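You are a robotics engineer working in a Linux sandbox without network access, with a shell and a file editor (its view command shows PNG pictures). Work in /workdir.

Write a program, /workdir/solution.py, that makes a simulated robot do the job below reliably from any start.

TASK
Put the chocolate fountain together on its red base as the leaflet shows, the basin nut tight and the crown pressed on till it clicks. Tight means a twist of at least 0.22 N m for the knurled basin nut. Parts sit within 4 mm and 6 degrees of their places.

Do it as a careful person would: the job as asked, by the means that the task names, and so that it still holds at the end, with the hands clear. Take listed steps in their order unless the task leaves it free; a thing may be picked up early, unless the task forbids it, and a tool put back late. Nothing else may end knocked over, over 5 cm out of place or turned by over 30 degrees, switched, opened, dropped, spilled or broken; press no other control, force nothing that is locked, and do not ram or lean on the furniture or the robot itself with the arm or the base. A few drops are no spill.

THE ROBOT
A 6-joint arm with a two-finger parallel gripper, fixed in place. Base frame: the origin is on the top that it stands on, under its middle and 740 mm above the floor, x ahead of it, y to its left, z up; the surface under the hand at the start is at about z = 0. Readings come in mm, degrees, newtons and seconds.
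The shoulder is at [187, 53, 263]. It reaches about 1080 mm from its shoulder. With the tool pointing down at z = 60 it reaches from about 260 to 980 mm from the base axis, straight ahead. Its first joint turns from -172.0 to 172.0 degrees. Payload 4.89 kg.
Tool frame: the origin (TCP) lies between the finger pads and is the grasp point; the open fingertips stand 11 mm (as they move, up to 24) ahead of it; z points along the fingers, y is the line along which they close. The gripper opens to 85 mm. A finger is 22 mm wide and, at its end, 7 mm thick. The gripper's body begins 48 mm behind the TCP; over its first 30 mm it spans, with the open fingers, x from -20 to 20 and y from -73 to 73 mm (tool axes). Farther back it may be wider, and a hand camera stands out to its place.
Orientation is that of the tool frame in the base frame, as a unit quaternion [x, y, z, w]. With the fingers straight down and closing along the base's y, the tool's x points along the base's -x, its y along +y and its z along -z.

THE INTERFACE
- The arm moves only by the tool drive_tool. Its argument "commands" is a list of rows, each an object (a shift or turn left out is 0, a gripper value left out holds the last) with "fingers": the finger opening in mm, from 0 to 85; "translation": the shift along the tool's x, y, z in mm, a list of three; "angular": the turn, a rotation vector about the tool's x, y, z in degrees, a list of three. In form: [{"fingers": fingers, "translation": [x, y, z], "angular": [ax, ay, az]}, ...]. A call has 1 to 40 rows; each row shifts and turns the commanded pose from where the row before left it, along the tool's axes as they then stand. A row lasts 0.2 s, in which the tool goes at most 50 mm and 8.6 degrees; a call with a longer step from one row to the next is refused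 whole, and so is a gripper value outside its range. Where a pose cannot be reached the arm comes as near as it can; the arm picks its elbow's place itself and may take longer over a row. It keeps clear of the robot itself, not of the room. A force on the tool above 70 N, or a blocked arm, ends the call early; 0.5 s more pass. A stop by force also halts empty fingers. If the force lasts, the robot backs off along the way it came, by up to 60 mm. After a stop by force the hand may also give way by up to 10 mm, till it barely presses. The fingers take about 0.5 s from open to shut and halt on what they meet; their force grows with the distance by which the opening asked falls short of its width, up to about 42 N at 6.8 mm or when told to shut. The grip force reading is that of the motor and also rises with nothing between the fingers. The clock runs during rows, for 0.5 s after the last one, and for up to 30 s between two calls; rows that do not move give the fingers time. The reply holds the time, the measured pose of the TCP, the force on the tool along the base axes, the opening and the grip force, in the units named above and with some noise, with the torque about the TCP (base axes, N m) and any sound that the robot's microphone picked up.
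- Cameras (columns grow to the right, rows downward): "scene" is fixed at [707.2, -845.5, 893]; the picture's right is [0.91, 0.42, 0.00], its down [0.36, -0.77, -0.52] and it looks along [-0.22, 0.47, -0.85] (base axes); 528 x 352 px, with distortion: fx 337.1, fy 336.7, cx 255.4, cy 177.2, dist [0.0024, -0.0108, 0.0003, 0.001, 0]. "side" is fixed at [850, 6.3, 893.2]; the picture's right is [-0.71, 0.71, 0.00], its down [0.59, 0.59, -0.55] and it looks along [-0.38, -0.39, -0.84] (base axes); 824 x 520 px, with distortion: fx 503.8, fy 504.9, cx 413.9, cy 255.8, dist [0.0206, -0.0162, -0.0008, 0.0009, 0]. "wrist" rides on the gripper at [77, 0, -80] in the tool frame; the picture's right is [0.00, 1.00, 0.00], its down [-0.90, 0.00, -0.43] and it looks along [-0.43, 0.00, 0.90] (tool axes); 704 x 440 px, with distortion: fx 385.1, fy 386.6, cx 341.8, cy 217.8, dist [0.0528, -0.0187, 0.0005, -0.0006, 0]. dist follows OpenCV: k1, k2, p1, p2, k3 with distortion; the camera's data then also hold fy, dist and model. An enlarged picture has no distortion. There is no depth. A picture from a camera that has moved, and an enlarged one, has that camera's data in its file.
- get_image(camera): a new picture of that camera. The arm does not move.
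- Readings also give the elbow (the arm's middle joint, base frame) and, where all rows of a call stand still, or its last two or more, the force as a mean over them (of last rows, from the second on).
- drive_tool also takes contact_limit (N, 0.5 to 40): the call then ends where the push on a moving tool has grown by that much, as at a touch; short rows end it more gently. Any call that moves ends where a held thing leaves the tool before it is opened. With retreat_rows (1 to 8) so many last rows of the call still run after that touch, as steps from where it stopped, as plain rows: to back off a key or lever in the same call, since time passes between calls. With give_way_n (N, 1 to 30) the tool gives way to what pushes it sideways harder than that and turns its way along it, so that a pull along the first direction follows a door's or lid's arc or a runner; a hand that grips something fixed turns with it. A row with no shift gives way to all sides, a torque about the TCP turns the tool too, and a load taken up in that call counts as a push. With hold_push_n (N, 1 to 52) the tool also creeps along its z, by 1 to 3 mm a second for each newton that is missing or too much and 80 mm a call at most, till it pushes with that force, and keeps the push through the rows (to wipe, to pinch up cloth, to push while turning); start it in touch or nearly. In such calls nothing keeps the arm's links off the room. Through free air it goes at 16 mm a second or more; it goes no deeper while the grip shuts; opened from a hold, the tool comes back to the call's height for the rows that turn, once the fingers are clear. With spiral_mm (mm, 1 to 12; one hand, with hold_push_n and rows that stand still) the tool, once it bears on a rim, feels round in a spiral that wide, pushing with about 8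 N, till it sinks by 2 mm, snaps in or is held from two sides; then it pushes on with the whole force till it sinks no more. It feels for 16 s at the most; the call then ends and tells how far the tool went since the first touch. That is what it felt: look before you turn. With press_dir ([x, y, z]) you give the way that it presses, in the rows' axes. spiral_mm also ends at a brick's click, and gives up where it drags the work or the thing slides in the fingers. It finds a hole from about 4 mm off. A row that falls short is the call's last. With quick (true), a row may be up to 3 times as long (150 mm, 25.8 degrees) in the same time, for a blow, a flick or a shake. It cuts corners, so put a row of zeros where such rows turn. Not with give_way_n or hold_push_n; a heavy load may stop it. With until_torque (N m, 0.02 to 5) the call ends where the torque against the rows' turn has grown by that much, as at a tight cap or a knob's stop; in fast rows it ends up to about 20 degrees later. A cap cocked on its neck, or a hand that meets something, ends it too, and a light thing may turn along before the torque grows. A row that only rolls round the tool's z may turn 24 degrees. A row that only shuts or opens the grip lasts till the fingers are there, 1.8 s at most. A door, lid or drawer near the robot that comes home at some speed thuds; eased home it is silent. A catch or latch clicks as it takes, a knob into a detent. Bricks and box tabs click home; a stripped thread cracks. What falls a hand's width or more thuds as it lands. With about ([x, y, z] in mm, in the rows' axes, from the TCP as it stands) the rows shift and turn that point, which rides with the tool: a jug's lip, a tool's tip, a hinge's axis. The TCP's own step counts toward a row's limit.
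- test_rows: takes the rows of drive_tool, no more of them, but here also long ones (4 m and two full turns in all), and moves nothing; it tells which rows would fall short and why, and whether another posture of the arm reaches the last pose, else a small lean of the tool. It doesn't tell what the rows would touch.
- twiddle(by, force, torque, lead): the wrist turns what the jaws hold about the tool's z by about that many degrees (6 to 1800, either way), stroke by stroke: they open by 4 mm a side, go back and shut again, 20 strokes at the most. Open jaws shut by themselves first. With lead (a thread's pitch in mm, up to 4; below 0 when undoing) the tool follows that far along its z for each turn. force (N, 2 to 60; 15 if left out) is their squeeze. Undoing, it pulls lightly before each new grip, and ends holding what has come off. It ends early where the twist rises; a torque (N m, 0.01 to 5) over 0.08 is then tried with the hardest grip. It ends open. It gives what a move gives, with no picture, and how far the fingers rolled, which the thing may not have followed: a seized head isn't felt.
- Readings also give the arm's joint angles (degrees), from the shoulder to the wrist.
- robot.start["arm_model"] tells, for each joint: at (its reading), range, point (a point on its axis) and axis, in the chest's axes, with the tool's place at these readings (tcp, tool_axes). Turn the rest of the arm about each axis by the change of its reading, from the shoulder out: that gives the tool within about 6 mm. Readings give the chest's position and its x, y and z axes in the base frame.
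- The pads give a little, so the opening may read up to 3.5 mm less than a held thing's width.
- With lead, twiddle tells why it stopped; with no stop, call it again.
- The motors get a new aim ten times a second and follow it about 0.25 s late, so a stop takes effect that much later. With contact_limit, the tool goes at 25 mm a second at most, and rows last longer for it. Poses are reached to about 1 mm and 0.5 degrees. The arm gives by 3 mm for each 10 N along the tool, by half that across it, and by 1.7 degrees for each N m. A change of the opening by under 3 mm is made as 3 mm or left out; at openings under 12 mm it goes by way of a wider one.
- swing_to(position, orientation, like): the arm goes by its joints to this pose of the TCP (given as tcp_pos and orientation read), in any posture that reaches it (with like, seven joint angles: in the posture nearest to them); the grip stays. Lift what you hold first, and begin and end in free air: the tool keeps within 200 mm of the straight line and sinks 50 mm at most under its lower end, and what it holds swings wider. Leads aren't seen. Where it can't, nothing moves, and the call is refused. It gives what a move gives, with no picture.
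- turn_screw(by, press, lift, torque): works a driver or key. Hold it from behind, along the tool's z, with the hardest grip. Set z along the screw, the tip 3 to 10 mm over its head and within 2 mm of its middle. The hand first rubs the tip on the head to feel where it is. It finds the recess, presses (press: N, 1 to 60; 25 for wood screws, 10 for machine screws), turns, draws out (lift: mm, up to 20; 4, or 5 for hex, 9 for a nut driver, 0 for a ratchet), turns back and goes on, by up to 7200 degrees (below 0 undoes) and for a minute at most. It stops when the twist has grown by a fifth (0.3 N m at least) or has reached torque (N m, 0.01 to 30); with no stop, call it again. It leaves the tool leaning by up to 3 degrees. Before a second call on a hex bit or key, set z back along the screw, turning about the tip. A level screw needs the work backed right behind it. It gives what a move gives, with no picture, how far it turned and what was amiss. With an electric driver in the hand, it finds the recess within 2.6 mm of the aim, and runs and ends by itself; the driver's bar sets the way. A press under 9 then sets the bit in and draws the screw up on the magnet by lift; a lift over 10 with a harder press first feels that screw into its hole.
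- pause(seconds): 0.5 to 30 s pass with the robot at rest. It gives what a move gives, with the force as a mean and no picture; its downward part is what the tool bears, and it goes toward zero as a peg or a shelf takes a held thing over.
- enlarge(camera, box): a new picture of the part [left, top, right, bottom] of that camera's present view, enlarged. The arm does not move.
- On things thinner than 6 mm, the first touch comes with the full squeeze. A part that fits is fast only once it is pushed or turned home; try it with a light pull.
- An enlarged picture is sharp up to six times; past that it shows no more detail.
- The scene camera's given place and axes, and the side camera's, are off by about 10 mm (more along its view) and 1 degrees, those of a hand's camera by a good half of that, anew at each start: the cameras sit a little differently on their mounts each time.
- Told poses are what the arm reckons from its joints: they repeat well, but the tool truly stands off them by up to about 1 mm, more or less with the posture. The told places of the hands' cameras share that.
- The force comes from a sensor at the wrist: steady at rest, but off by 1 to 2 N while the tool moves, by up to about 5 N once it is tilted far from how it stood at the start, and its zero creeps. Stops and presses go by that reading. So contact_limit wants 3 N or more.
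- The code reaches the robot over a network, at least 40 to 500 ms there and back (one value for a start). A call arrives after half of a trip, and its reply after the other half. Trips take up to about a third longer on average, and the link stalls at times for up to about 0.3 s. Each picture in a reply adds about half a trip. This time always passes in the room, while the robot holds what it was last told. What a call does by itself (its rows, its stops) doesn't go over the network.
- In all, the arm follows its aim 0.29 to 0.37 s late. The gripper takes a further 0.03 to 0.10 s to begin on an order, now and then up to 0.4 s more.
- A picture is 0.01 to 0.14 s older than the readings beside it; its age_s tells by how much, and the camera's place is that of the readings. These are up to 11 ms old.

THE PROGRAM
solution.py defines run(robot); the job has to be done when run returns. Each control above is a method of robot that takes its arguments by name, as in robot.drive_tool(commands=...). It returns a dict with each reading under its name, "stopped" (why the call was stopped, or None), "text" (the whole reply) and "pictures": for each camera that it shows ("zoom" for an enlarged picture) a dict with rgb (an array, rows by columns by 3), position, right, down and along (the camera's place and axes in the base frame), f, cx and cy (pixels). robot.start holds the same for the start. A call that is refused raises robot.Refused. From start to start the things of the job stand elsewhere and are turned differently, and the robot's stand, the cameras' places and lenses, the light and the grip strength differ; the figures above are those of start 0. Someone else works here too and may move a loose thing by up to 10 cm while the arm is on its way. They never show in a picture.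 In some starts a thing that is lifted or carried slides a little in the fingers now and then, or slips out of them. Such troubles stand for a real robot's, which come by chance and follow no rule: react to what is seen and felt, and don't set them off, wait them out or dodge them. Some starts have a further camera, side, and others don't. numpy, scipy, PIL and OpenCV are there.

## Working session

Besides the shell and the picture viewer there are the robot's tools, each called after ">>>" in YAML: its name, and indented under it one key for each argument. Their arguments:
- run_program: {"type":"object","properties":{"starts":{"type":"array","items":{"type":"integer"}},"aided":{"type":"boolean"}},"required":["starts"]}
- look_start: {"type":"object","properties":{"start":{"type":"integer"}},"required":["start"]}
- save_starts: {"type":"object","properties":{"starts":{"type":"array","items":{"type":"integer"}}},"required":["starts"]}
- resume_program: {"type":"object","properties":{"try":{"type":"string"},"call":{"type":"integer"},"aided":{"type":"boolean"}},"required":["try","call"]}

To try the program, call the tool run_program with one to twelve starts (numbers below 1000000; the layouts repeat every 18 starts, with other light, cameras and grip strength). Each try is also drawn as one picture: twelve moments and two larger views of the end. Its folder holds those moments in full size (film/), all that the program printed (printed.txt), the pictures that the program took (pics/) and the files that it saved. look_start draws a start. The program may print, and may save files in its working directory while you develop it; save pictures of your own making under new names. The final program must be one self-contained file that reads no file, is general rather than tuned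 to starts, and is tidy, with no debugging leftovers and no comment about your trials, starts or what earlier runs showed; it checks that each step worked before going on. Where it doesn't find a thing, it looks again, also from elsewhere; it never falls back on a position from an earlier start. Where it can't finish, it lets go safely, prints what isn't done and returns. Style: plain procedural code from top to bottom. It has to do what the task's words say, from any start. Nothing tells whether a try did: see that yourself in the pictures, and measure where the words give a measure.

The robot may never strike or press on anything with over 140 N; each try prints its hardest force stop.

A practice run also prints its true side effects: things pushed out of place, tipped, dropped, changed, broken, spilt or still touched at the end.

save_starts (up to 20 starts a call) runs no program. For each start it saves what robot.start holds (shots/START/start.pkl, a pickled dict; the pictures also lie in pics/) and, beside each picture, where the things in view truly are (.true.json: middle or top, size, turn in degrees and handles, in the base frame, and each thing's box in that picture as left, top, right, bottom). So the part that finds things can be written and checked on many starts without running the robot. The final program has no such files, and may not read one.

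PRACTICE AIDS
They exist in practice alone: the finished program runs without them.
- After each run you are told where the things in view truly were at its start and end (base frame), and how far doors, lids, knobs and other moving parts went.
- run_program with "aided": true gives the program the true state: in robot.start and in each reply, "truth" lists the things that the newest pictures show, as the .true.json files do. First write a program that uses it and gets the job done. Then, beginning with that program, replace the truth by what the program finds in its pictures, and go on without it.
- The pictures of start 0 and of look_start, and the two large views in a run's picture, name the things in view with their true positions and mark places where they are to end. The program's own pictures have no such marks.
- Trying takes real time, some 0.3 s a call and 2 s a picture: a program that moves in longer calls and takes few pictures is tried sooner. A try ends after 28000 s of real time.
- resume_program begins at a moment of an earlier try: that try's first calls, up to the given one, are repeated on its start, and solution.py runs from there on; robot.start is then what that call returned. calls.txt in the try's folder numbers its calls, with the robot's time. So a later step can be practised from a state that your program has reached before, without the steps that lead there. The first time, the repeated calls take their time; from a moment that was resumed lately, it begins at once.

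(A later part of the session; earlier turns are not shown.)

```bash
cd /workdir && cat dev/hooks.py dev/summ.py dev/lib.py dev/ov.py dev/reg.py dev/mkres.py dev/res0.py dev/x2.py; cat dev/t5.py dev/t8.py; ls runs | tail -30
```

```text
# ======== development hooks ========
import pickle, time, sys, traceback
np.set_printoptions(suppress=True, precision=1, linewidth=200)
DEV = {'n': 0, 't': 0, 'truth': {}, 'depth': 0, 'calls': 0}
def _show(T): return f'{np.round(T[:3,3],1)} ax {np.round(np.degrees(T[:2,2]),1)} yaw {bearing(T[:3,0]):.0f}'
def _log(*a):
    with open("log.txt", "a") as f: print(f"{DEV['t']:6.1f}" + " " * DEV["depth"], *a, file=f)
_KNOWN = ('arm_model','mean force','stopped','text','time_s','tcp_pos','orientation','contact_force','ft_torque','finger_gap','finger_force','joint angles','elbow','chest position','chest axes','truth','pictures',"joints allow a turn about the tool's z of")
_note = note
def note(r):
    _note(r); DEV['t'] = r.get('time_s', DEV['t'])
    if 'tcp_pos' in r: DEV['r'] = r
    ex = {k: v for k, v in r.items() if k not in _KNOWN and not k.startswith('stopped in') and 'times; it has' not in k}
    if ex or r.get('stopped'): _log('>>', (r.get('stopped') or '')[:110], ex, r.get('tcp_pos'), 'F', r.get('contact_force'), 'gap', r.get('finger_gap'))
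    for t in r.get('truth', []): DEV['truth'][t['name']] = dict(t, when=DEV['t'])
    return r
def _truth(name):
    ts = [t for k, t in DEV['truth'].items() if name.split()[0] in k and 'tray' not in k and (name != 'basin' or 'nut' not in k)]
    return f"| true {ts[0]['centre'][:2]} z {ts[0]['foot_top_z']} tilt {ts[0]['tilt']} yaw {ts[0]['yaw']}" + ('' if ts[0]['when'] == DEV['t'] else ' (old)') if ts else ''
_look = look
def look(points=None):
    v = _look(points); DEV['n'] += 1; v['n'] = DEV['n']; v['close'] = points is not None
    pickle.dump(dict({k: x for k, x in v.items() if k not in ('image', 'rgb')}, jpg=cv2.imencode('.jpg', v['rgb'][:, :, ::-1], [1, 96])[1], correction=state['correction'], mount=state['mount'], where=dict(where), held=state['held'], grip=state.get('grip')), open(f'v{DEV["n"]:03d}.pkl', 'wb'))
    return v
_refine = refine
def refine(view, name, pose, spread, others=(), guesses=None):
    T, q = _refine(view, name, pose, spread, others, guesses)
    if view.get('close'):
        _log(f"v{view['n']} {name} q {q:.2f} {_show(T)} d {np.round(T[:3,3]-pose[:3,3],1)}", _truth(name))
        pickle.dump(dict(name=name, pose=pose, spread=spread, others=others, found=T, q=q, guesses=None if guesses is None else guesses.astype(np.float32)[:3000]), open(f'm{view["n"]:03d}.pkl', 'wb'))
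    return T, q
def _traced(fn):
    def w(*a, **k):
        _log(fn.__name__, *[x for x in a if isinstance(x, (str, int, float)) or isinstance(x, list) and all(isinstance(y, str) for y in x)]); DEV['depth'] += 1; t = time.time()
        try: r = fn(*a, **k)
        finally: DEV['depth'] -= 1
        _log('=', fn.__name__, r if isinstance(r, (bool, np.bool_, list, float, int)) or r is None else '')
        return r
    return w
for _n in ('find_base', 'search', 'take', 'line_up', 'slide_on', 'is_home', 'screw_nut', 'takes_twist', 'snap_crown', 'fit_part', 'find_fountain_again', 'peg_yaw', 'clear_away'):
    globals()[_n] = _traced(globals()[_n])
_calibrate = calibrate
def calibrate(pose, views):
    b, q = _calibrate(pose, views); c = state['correction']
    _log('cal', np.round(c[:3, 3], 2), np.round(Rotation.from_matrix(c[:3, :3]).as_rotvec(degrees=True), 2), 'q', round(q, 2), _show(b), 'mount', state['mount'][:3, 3], 'leaflet', _show(where['leaflet']), _truth('base'))
    return b, q
_travel = travel
def travel(goal):
    r = _travel(goal); _log('travel', r, np.round(goal[:3, 3]), 'room', round(room(goal, state['gap'], obstacles([state['held']]))), 'j', np.round(state['joints']), 'gap', state['gap'])
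    return r
import sys,glob,re,os,numpy as np
for r in sys.argv[1:]:
  for d in sorted(glob.glob(f'/workdir/runs/{int(r):03d}_*')):
    f=d+'/log.txt' if os.path.exists(d+'/log.txt') else d+'/printed.txt'
    if not os.path.exists(f): continue
    L=open(f).read().splitlines(); print('=====',os.path.basename(d),open(d+'/printed.txt').read().strip().splitlines()[-1:]); ctx=[]; qs={}; hov=0
    for l in L:
        m=re.match(r'\s*[\d.]+\s+(=?) ?(\w+|>>)',l)
        if not m: continue
        w=m.group(2)
        if w in ('search','take','line_up','slide_on','is_home','screw_nut','find_base','find_fountain_again'):
            if m.group(1): ctx and ctx.pop()
            else: ctx.append(w)
        v=re.search(r'v\d+ ([a-z ]+) q ([\d.]+) .* ax \[(.*?)\].* d \[(.*?)\]',l); bad=False
        if v:
            q=float(v.group(2)); dd=np.array(v.group(4).split(),float); ax=np.array(v.group(3).split(),float)
            if ctx and ctx[-1] in('search','find_base'): bad=.45<q<.7
            else: bad=q<.68 or (abs(dd).max()>2.8 and not(v.group(1)=='auger' and ctx[-1:]==['take'] and abs(dd[:2]).max()<2.8)) or abs(ax).max()>4; qs[v.group(1)]=min(qs.get(v.group(1),1),q)
        if '=' in m.group(1) and ('False' in l or (w=='peg_yaw' and 'None' in l)) or 'travel False' in l or w=='find_fountain_again' or (w=='search' and not m.group(1) and 'tower\', \'basin' not in l): bad=True
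        if '>>' in l and not re.search('force on the tool changed|fingers rolled|\'snap\'',l): bad=True
        t=re.search(r'room (-?\d+)',l)
        if t and int(t.group(1))<15: bad=True
        if bad: print(ctx[-1:] ,l.strip()[:190])
    print('   minq',{k[:5]:v for k,v in qs.items()})
import pickle,glob,time,sys,os
exec(''.join(open(f).read() for f in sorted(glob.glob('/workdir/src/[a-z]_*.py'))))
np.set_printoptions(suppress=True,precision=2,linewidth=200)
def rundir(r):
    a,*b=str(r).split('.'); return glob.glob(f'/workdir/runs/{int(a):03d}_start'+(b[0] if b else '*'))[0]
def show(T): return f'{np.round(T[:3,3],1)} ax {np.round(np.degrees(T[:2,2]),1)} yaw {bearing(T[:3,0]):.0f}'
def load(r,n):
    d=pickle.load(open(f'{rundir(r)}/v{n:03d}.pkl','rb')); rgb=cv2.imdecode(d['jpg'],1)[:,:,::-1].copy()
    state.update(gap=d['gap'],mount=d['mount'],correction=d['correction'],held=d['held'],grip=d['grip']); where.clear(); where.update(d['where'])
    T=d['told']; v=view_of(dict(rgb=rgb,position=T[:3,3],right=T[:3,0],down=T[:3,1],along=T[:3,2],f=d['f'],cx=d['centre'][0],cy=d['centre'][1]),True)
    state['tool']=T@inv(d['mount']); f=f'{rundir(r)}/m{n:03d}.pkl'
    return v,(pickle.load(open(f,'rb')) if os.path.exists(f) else None)
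def draw(v,name=None,T=None,others=(),label='',gamma=1.0):
    im=(255*(v['rgb'][:,:,::-1]/255.)**gamma).astype(np.uint8)
    if name:
        p,t=edges_of(name); m=in_sight(v,name,T,p,others)
        for u in project(v,apply(T,p[m])): cv2.circle(im,(int(u[0]*16),int(u[1]*16)),20,(0,255,0),-1,cv2.LINE_AA,4)
    cv2.putText(im,label,(4,18),0,.6,(0,0,0),3); cv2.putText(im,label,(4,18),0,.6,(0,255,255),1); return im
def sheet(ims,cols,w,out='/tmp/m.png'):
    ims=[cv2.resize(i,(w,int(w*440/704)),interpolation=cv2.INTER_AREA) for i in ims]
    while len(ims)%cols: ims.append(ims[0]*0)
    cv2.imwrite(out,np.vstack([np.hstack(ims[i:i+cols]) for i in range(0,len(ims),cols)]))
# ov.py cols width run:n,n,n ...
exec(open('/workdir/dev/lib.py').read())
ims=[]
for a in sys.argv[3:]:
    r,ns=a.split(':')
    for n in ns.split(','):
        v,m=load(r,int(n))
        ims.append(draw(v,m['name'],m['found'],m['others'],f"{r}:{n} {m['name']} {m['q']:.2f}") if m else draw(v,label=f'{r}:{n}'))
sheet(ims,int(sys.argv[1]),int(sys.argv[2]))
# reg.py names runs...   re-fit saved close-ups, compare with the logged truth
exec(open('/workdir/dev/lib.py').read())
import re
names=sys.argv[1].split(','); Q={}
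for r in sys.argv[2:]:
  for d in sorted(glob.glob(f'/workdir/runs/{int(r.split(".")[0]):03d}_start'+(r.split('.')[1] if '.' in r else '*'))):
    f=d+'/log.txt' if os.path.exists(d+'/log.txt') else d+'/printed.txt'; key=r.split('.')[0]+'.'+d.split('start')[1]
    for l in open(f):
        m=re.search(r'v(\d+) ([a-z ]+) q ([\d.]+) .*true \[(.*?)\] z \[(.*?)\] tilt (\d+) yaw (\S+)$',l)
        if not m or not any(m.group(2).startswith(n) for n in names): continue
        v,mm=load(key,int(m.group(1)))
        if mm is None: continue
        t=time.time(); T,q=refine(v,mm['name'],mm['pose'],mm['spread'],mm['others'],mm['guesses']); t=time.time()-t
        xy=np.array(m.group(4).split(','),float); z=np.mean(np.array(m.group(5).split(','),float)); c=apply(T,middle_of(mm['name'])); e=c-np.r_[xy,z]
        ye=wrap(bearing(T[:3,0])-float(m.group(7))) if mm['name']=='auger' else 0
        Q.setdefault(mm['name'],[]).append((q,mm['q'],norm(e),ye,t))
        if q<.68 or norm(e)>3 or abs(ye)>4: print(key,m.group(1),mm['name'],'q',round(q,2),'was',round(mm['q'],2),'err',e.round(1),'yaw',round(ye),'tilt',round(tilt(T),1),m.group(6),flush=True)
for k,v in Q.items():
    v=np.array(v); print(k,len(v),'q pct',np.percentile(v[:,0],[5,25,50]),'was',np.percentile(v[:,1],[5,25,50]),'err',np.percentile(v[:,2],[50,95]),'yaw',np.percentile(v[:,3],[5,50,95]),'t',v[:,4].mean().round(2))
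# mkres.py rundir viewnumber layout
import pickle,sys
d=pickle.load(open(f'/workdir/runs/{sys.argv[1]}/v{int(sys.argv[2]):03d}.pkl','rb')); s=pickle.load(open(f'/workdir/shots/{int(sys.argv[1].split("start")[1])%18}/start.pkl','rb'))
open('/workdir/dev/res0.py','w').write(f'''
def _resume(robot):
    st={ {k:s[k] for k in ('arm_model','chest position','chest axes')}!r}
    state.update(robot=robot, arm=arm_of(st), correction=np.array({d['correction'].tolist()}), mount=np.array({d['mount'].tolist()}), held=None, heard='', snags=[])
    state['cameras'] = {{'scene': [0, 0, {s['pictures']['scene']['rgb'].shape[1]}, {s['pictures']['scene']['rgb'].shape[0]}]}}
    where.update({{k: np.array(v) for k, v in { {k:v.tolist() for k,v in d['where'].items()}!r}.items()}})
    note(robot.pause(seconds=0.5)); state['wide'] = view_of(robot.get_image(camera='wrist')['pictures']['wrist'], True)
''')

def _resume(robot):
    st={'arm_model': {'at': [-101.73, -7.29, 0.0, 109.7, 102.4, 89.99, -101.72], 'range': [[-170.0, 170.0], [-95.0, 112.0], [0.0, 0.0], [2.0, 164.0], [-66.0, 273.0], [-170.0, 170.0], [-175.0, 175.0]], 'point': [[60.0, 0.0, 0.0], [195.1, -28.1, 0.0], [195.1, -28.1, 0.0], [77.8, 51.4, 421.6], [0.0, -323.5, 337.3], [124.3, -349.3, 337.3], [104.0, -447.2, 237.3]], 'axis': [[0.0, 0.0, 1.0], [0.9791, -0.2033, 0.0], [0.0, 0.0, 0.0], [0.9791, -0.2033, 0.0], [-0.9791, 0.2033, 0.0], [0.2033, 0.9791, 0.0002], [0.0002, 0.0002, -1.0]], 'slides': [False, False, False, False, False, False, False], 'tcp': [104.0, -447.2, 95.3], 'tool_axes': [[-1.0, 0.0002, -0.0002], [0.0002, 1.0, 0.0002], [0.0002, 0.0002, -1.0]]}, 'chest position': [-0.0, -0.0, 263.0], 'chest axes': [[1.0, 0.0, 0.0], [0.0, 1.0, 0.0], [0.0, 0.0, 1.0]]}
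    state.update(robot=robot, arm=arm_of(st), correction=np.array([[0.9998770434210862, -0.010453412791830236, -0.011688635528183926, -1.3579445141463669], [0.01067124743692963, 0.9997675905243143, 0.018732042476637928, -1.4931678464851643], [0.011490105206086947, -0.01885447157070027, 0.9997562134761366, -8.56606777675318], [0.0, 0.0, 0.0, 1.0]]), mount=np.array([[0.0012515176934143266, -0.9034558709710881, -0.4286792774456627, 76.40000000000003], [0.9999991738929336, 0.0012563447407955355, 0.00027168242931011055, 0.10000000000000142], [0.00029311586990699023, -0.42867926332604966, 0.9034566969574811, -80.10000000000002], [0.0, 0.0, 0.0, 1.0]]), held=None, heard='', snags=[])
    state['cameras'] = {'scene': [0, 0, 528, 352]}
    where.update({k: np.array(v) for k, v in {'base': [[1.0, 0.0, 0.0, 495.48165516035755], [0.0, 1.0, 0.0, -409.38515955907445], [0.0, 0.0, 1.0, 0.0], [0.0, 0.0, 0.0, 1.0]], 'leaflet': [[-0.007790669082970835, -0.49762999289624965, 0.8673544233157046, 279.251558616079], [0.9997277615936366, 0.01520115125977372, 0.017701064921488138, -493.5817269898843], [-0.021993366595792027, 0.8672561992689682, 0.4973760917608797, 1.3592575480232758], [0.0, 0.0, 0.0, 1.0]], 'large tier': [[0.9999989252415307, -4.035349284098342e-07, 0.0014661226483955868, 402.45004001148453], [-4.035599544617554e-07, 0.9999998484770837, 0.0005504958189415765, -79.51326531703732], [-0.0014661226483886985, -0.000550495818959922, 0.9999987737186145, 4.607875714011806], [0.0, 0.0, 0.0, 1.0]], 'medium tier': [[0.9999999713353708, 1.6513173106802133e-07, 0.00023943523251531793, 531.3173274891644], [1.6515276785319148e-07, 0.9999990485848521, -0.001379430811450063, -200.41673446714543], [-0.0002394352325008085, 0.0013794308114525816, 0.9999990199202228, 4.643238241545602], [0.0, 0.0, 0.0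, 1.0]], 'small tier': [[0.9999993927278622, 6.537252716808975e-07, 0.0011020632829525235, 547.41644051316], [6.537172118892508e-07, 0.9999992962768498, -0.0011863580311300657, -65.71638275990315], [-0.0011020632829573044, 0.0011863580311256246, 0.9999986890047119, 4.639534396405212], [0.0, 0.0, 0.0, 1.0]], 'crown': [[0.9999965517594904, 2.5510144446870387e-06, 0.00262611169247366, 348.41324585972893], [2.551019961512945e-06, 0.9999981127509081, -0.0019428041883717754, -208.89061197969318], [-0.0026261116924683006, 0.001942804188379019, 0.9999946645103985, 4.1672255730827095], [0.0, 0.0, 0.0, 1.0]], 'tower': [[0.9999982647033657, 2.4020807590101386e-06, 0.001862950479021407, 382.43622531402593], [2.402058186684332e-06, 0.9999966749559479, -0.0025787732118946133, -796.6531091146882], [-0.0018629504790505114, 0.0025787732118735885, 0.9999949396593135, 4.308944853644787], [0.0, 0.0, 0.0, 1.0]], 'basin': [[1.0, 0.0, 0.0, 495.48165516035755], [0.0, 1.0, 0.0, -409.38515955907445], [0.0, 0.0, 1.0, 60.0], [0.0, 0.0, 0.0, 1.0]], 'auger': [[-0.007981988120089217, -0.9999665235375271, 0.0017999083094991449, 376.1932710750564], [0.9999680154871439, -0.007982884681914864, -0.0004914823067228597, -711.9991159031106], [0.000505834314106614, 0.0017959277343751847, 0.9999982593860947, 3.7994791492992084], [0.0, 0.0, 0.0, 1.0]], 'nut': [[1.0, 0.0, 0.0, 495.48165516035755], [0.0, 1.0, 0.0, -409.38515955907445], [0.0, 0.0, 1.0, 64.24459107858983], [0.0, 0.0, 0.0, 1.0]]}.items()})
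    note(robot.pause(seconds=0.5)); state['wide'] = view_of(robot.get_image(camera='wrist')['pictures']['wrist'], True)

def _tip(name, angle, spot=None, clear=4):
    if not take(name):
        search([name]); take(name)
    part = state['tool'] @ state['grip']; spot = where[name][:3, 3] if spot is None else np.array(spot, float)
    opts = []
    for yaw in range(0, 360, 20):
        lean = GRIP[name][2][0]
        R = downward(yaw, lean - angle)
        T = frame((0, 0, 0), R); h = hull_of(name, T @ state['grip'])
        T = frame(np.r_[spot[:2] - h[:, :2].mean(0), 4 + clear - h[:, 2].min()], R)
        low = apply(T, [[0, 0, -75], [0, 0, -160], [80, 0, -90], [-45, 0, -88]])[:, 2] - [45, 45, 25, 30]
        T = raised(T, max(0, 8 - low.min()))
        opts.append(([raised(T, 60), T], 0))
    poses = roomiest(opts, state['gap'], obstacles([name]))
    _log('tip', name, poses is not None)
    if poses is None: return
    travel(poses[0]); move(poses[1], step=8, contact_limit=8)
    where[name] = state['tool'] @ state['grip']; state['held'] = None
    set_fingers(85); move(state['tool'] @ frame([0, 0, -60]), step=10); move(highest_over(state['tool'], 250))

def _shoot(places):
    for p in places:
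        for dist, yaw, pitch in ((420, None, 10), (300, 0, 25), (300, 120, 0)):
            pose = viewpoint(np.array(p, float), dist, range(0, 360, 30) if yaw is None else [yaw, yaw + 30, yaw - 30], (pitch,))
            if pose is None: continue
            travel(pose); v = look(); _log('wide', v['n'], p)
            for t in DEV['r'].get('truth', []):
                if t['tilt'] > 10 and 'leaflet' not in t['name']:
                    c = np.array(t['centre']); px = project(v, c[None])[0]
                    if (px > 60).all() and (px < v['size'] - 60).all():
                        z = look(c + np.vstack([np.eye(3), -np.eye(3)]) * max(t['size']) * .6); _log('zoom', z['n'], t)

def assemble():
    move(highest_over(state['tool'], 350))
    find_base(); fitted.append('base')
    search(['tower', 'basin', *TIERS, 'auger', 'crown', 'nut'])
    spot = where['basin'][:3, 3].copy()
    fit_part('basin'); fitted.append('basin')
    b = where['base'][:3, 3]
    _tip('tower', 55, spot + [0, -20, 0])
    _tip('auger', 55, b + [150, -30, 0])
    _tip('nut', 65)
    _tip('crown', 68)
    _tip('small tier', 100)
    _tip('medium tier', 100)
    _tip('large tier', 100)
    _shoot([spot - [50, 0, 0], b + [120, 0, 0], where['large tier'][:3, 3] * .5 + where['medium tier'][:3, 3] * .5])
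exec(open('/workdir/dev/lib.py').read())
TR={'tower':([482,-754,27],96),'nut':([397,-585,25],90),'auger':([643,-437,11],90),'large tier':([456,-57,21],180),'medium tier':([529,-200,19],180),'small tier':([543,-73,19],180)}
ims=[];P={}
for name,ns in (('tower',(54,57,60)),('nut',(55,58,61)),('auger',(63,65,68)),('large tier',(74,)),('medium tier',(75,)),('small tier',(76,))):
  c,tl=TR[name]
  for n in ns:
    v,m=load(18,n)
    G=[frame(c,turn([0,0,a])@turn([0,tl,0])@turn([0,0,s]))@frame(-middle_of(name)) for a in (range(0,360,5) if tl<170 else [0]) for s in (range(0,360,60) if name=='auger' else [0])]
    sc=[match(v,*shown_edges(v,name,g,[],24),g[None],2,2)[0] for g in G]
    R=[refine(v,name,G[i],(4,4,5)) for i in np.argsort(sc)[::-1][:4]]; T,q=max(R,key=lambda r:r[1]); P.setdefault(name,T)
    print(name,n,round(q,2),apply(T,middle_of(name))-c,T[:3,2],[round(r[1],2) for r in R],flush=True)
    im=v['rgb'][:,:,::-1].copy()
    for u in project(v,apply(T,shown_edges(v,name,T,[],72)[0])): cv2.circle(im,(int(u[0]*16),int(u[1]*16)),20,(0,255,0),-1,cv2.LINE_AA,4)
    ims.append(im)
sheet(ims,3,620); pickle.dump(P,open('/tmp/P18.pkl','wb'))
exec(open('/workdir/dev/lib.py').read())
TR={'tower':[482,-754,27],'nut':[397,-585,25],'auger':[643,-437,11],'large tier':[456,-57,21],'medium tier':[529,-200,19],'small tier':[543,-73,19],'crown':[423,-216,15]}
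for name,ns in (('tower',(53,56,59)),('nut',(53,56,59,62)),('auger',(62,64,67)),('large tier',(69,73)),('medium tier',(69,73)),('small tier',(69,73)),('crown',(69,))):
  for n in ns:
    v,m=load(18,n); fitted[:]=['base','basin']; t=time.time(); F=fallen_candidates(v,name); t=time.time()-t
    R=[refine(v,name,p,(3,3,4),[(k,where[k]) for k in fitted]) for p,s in F]
    print(name,n,'t',round(t,1),' '.join(f"{'*' if norm(apply(T,middle_of(name))-TR[name])<9 else ''}{s:.2f}/{q:.2f}/{tilt(T):.0f}" for (p,s),(T,q) in zip(F,R)),flush=True)
005_start0
006_start0
007_start0
008_start0
009_start0
010_start0
011_start0
012_start0
013_start0
014_start0
015_start19
015_start20
015_start21
015_start22
015_start23
015_start32
016_start22
017_start24
017_start25
017_start26
017_start27
017_start28
017_start29
017_start30
017_start31
017_start33
017_start34
017_start35
017_start36
018_start26
```

View /workdir/start0/pics/000_side.png

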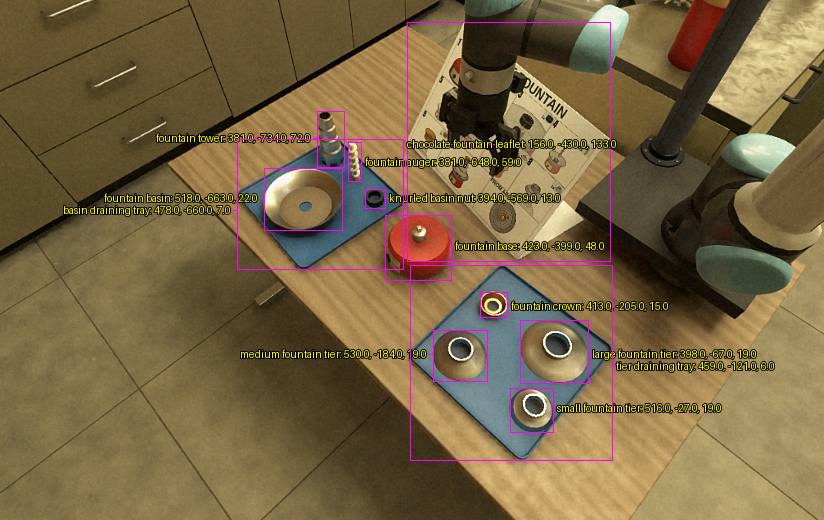

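```bash
cd /workdir && grep -h "travel" runs/017_start3[345]/log.txt | grep -o "gap [0-9.]*" | sort | uniq -c | sort -k3 -n | head -20; grep -h ">>" runs/017_start3[35]/log.txt runs/015_start2[23]/log.txt | grep -v "force on the tool changed\|fingers rolled" | cut -c1-220; grep -n "Someone\|moved" runs/017_start*/printed.txt | head
```

```text
      1 gap 0.0
      2 gap 3.2
      2 gap 3.5
      1 gap 4.0
      1 gap 15.6
      1 gap 15.7
      1 gap 15.9
      3 gap 16.0
      1 gap 16.4
      1 gap 20.7
      1 gap 20.9
      1 gap 31.6
      1 gap 31.9
      1 gap 37.1
      1 gap 37.4
      2 gap 37.7
      1 gap 40.0
      1 gap 40.2
      1 gap 41.7
      1 gap 42.0
 450.2   >> stopped in row 5: the held thing left the tool; the commanded pose is now the measured one {} [972.2, 211.1, 76.7] F [-0.1, 1.7, -0.5] gap 0.0
 513.3   >>  {'heard': 'snap'} [672.9, -0.8, 219.7] F [-3.1, 0.7, 11.6] gap 49.9
 432.6   >>  {'the tool went since the first touch': [0.7, 0.7, -0.7]} [374.3, -467.1, 197.3] F [-2.5, -1.7, 6.0] gap 31.2
 459.4   >> stopped in row 6: the held thing left the tool; the commanded pose is now the measured one {} [315.3, -136.4, 243.2] F [-2.3, -0.1, -2.1] gap 0.0
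 479.2   >> stopped in row 6: the held thing left the tool; the commanded pose is now the measured one {} [323.7, -125.3, 80.1] F [-1.9, -0.7, -1.9] gap 16.8
 637.3   >>  {'heard': 'snap'} [374.7, -467.3, 219.0] F [-1.2, 1.6, 12.4] gap 51.1grep: runs/015_start2[23]/log.txt: No such file or directory
```

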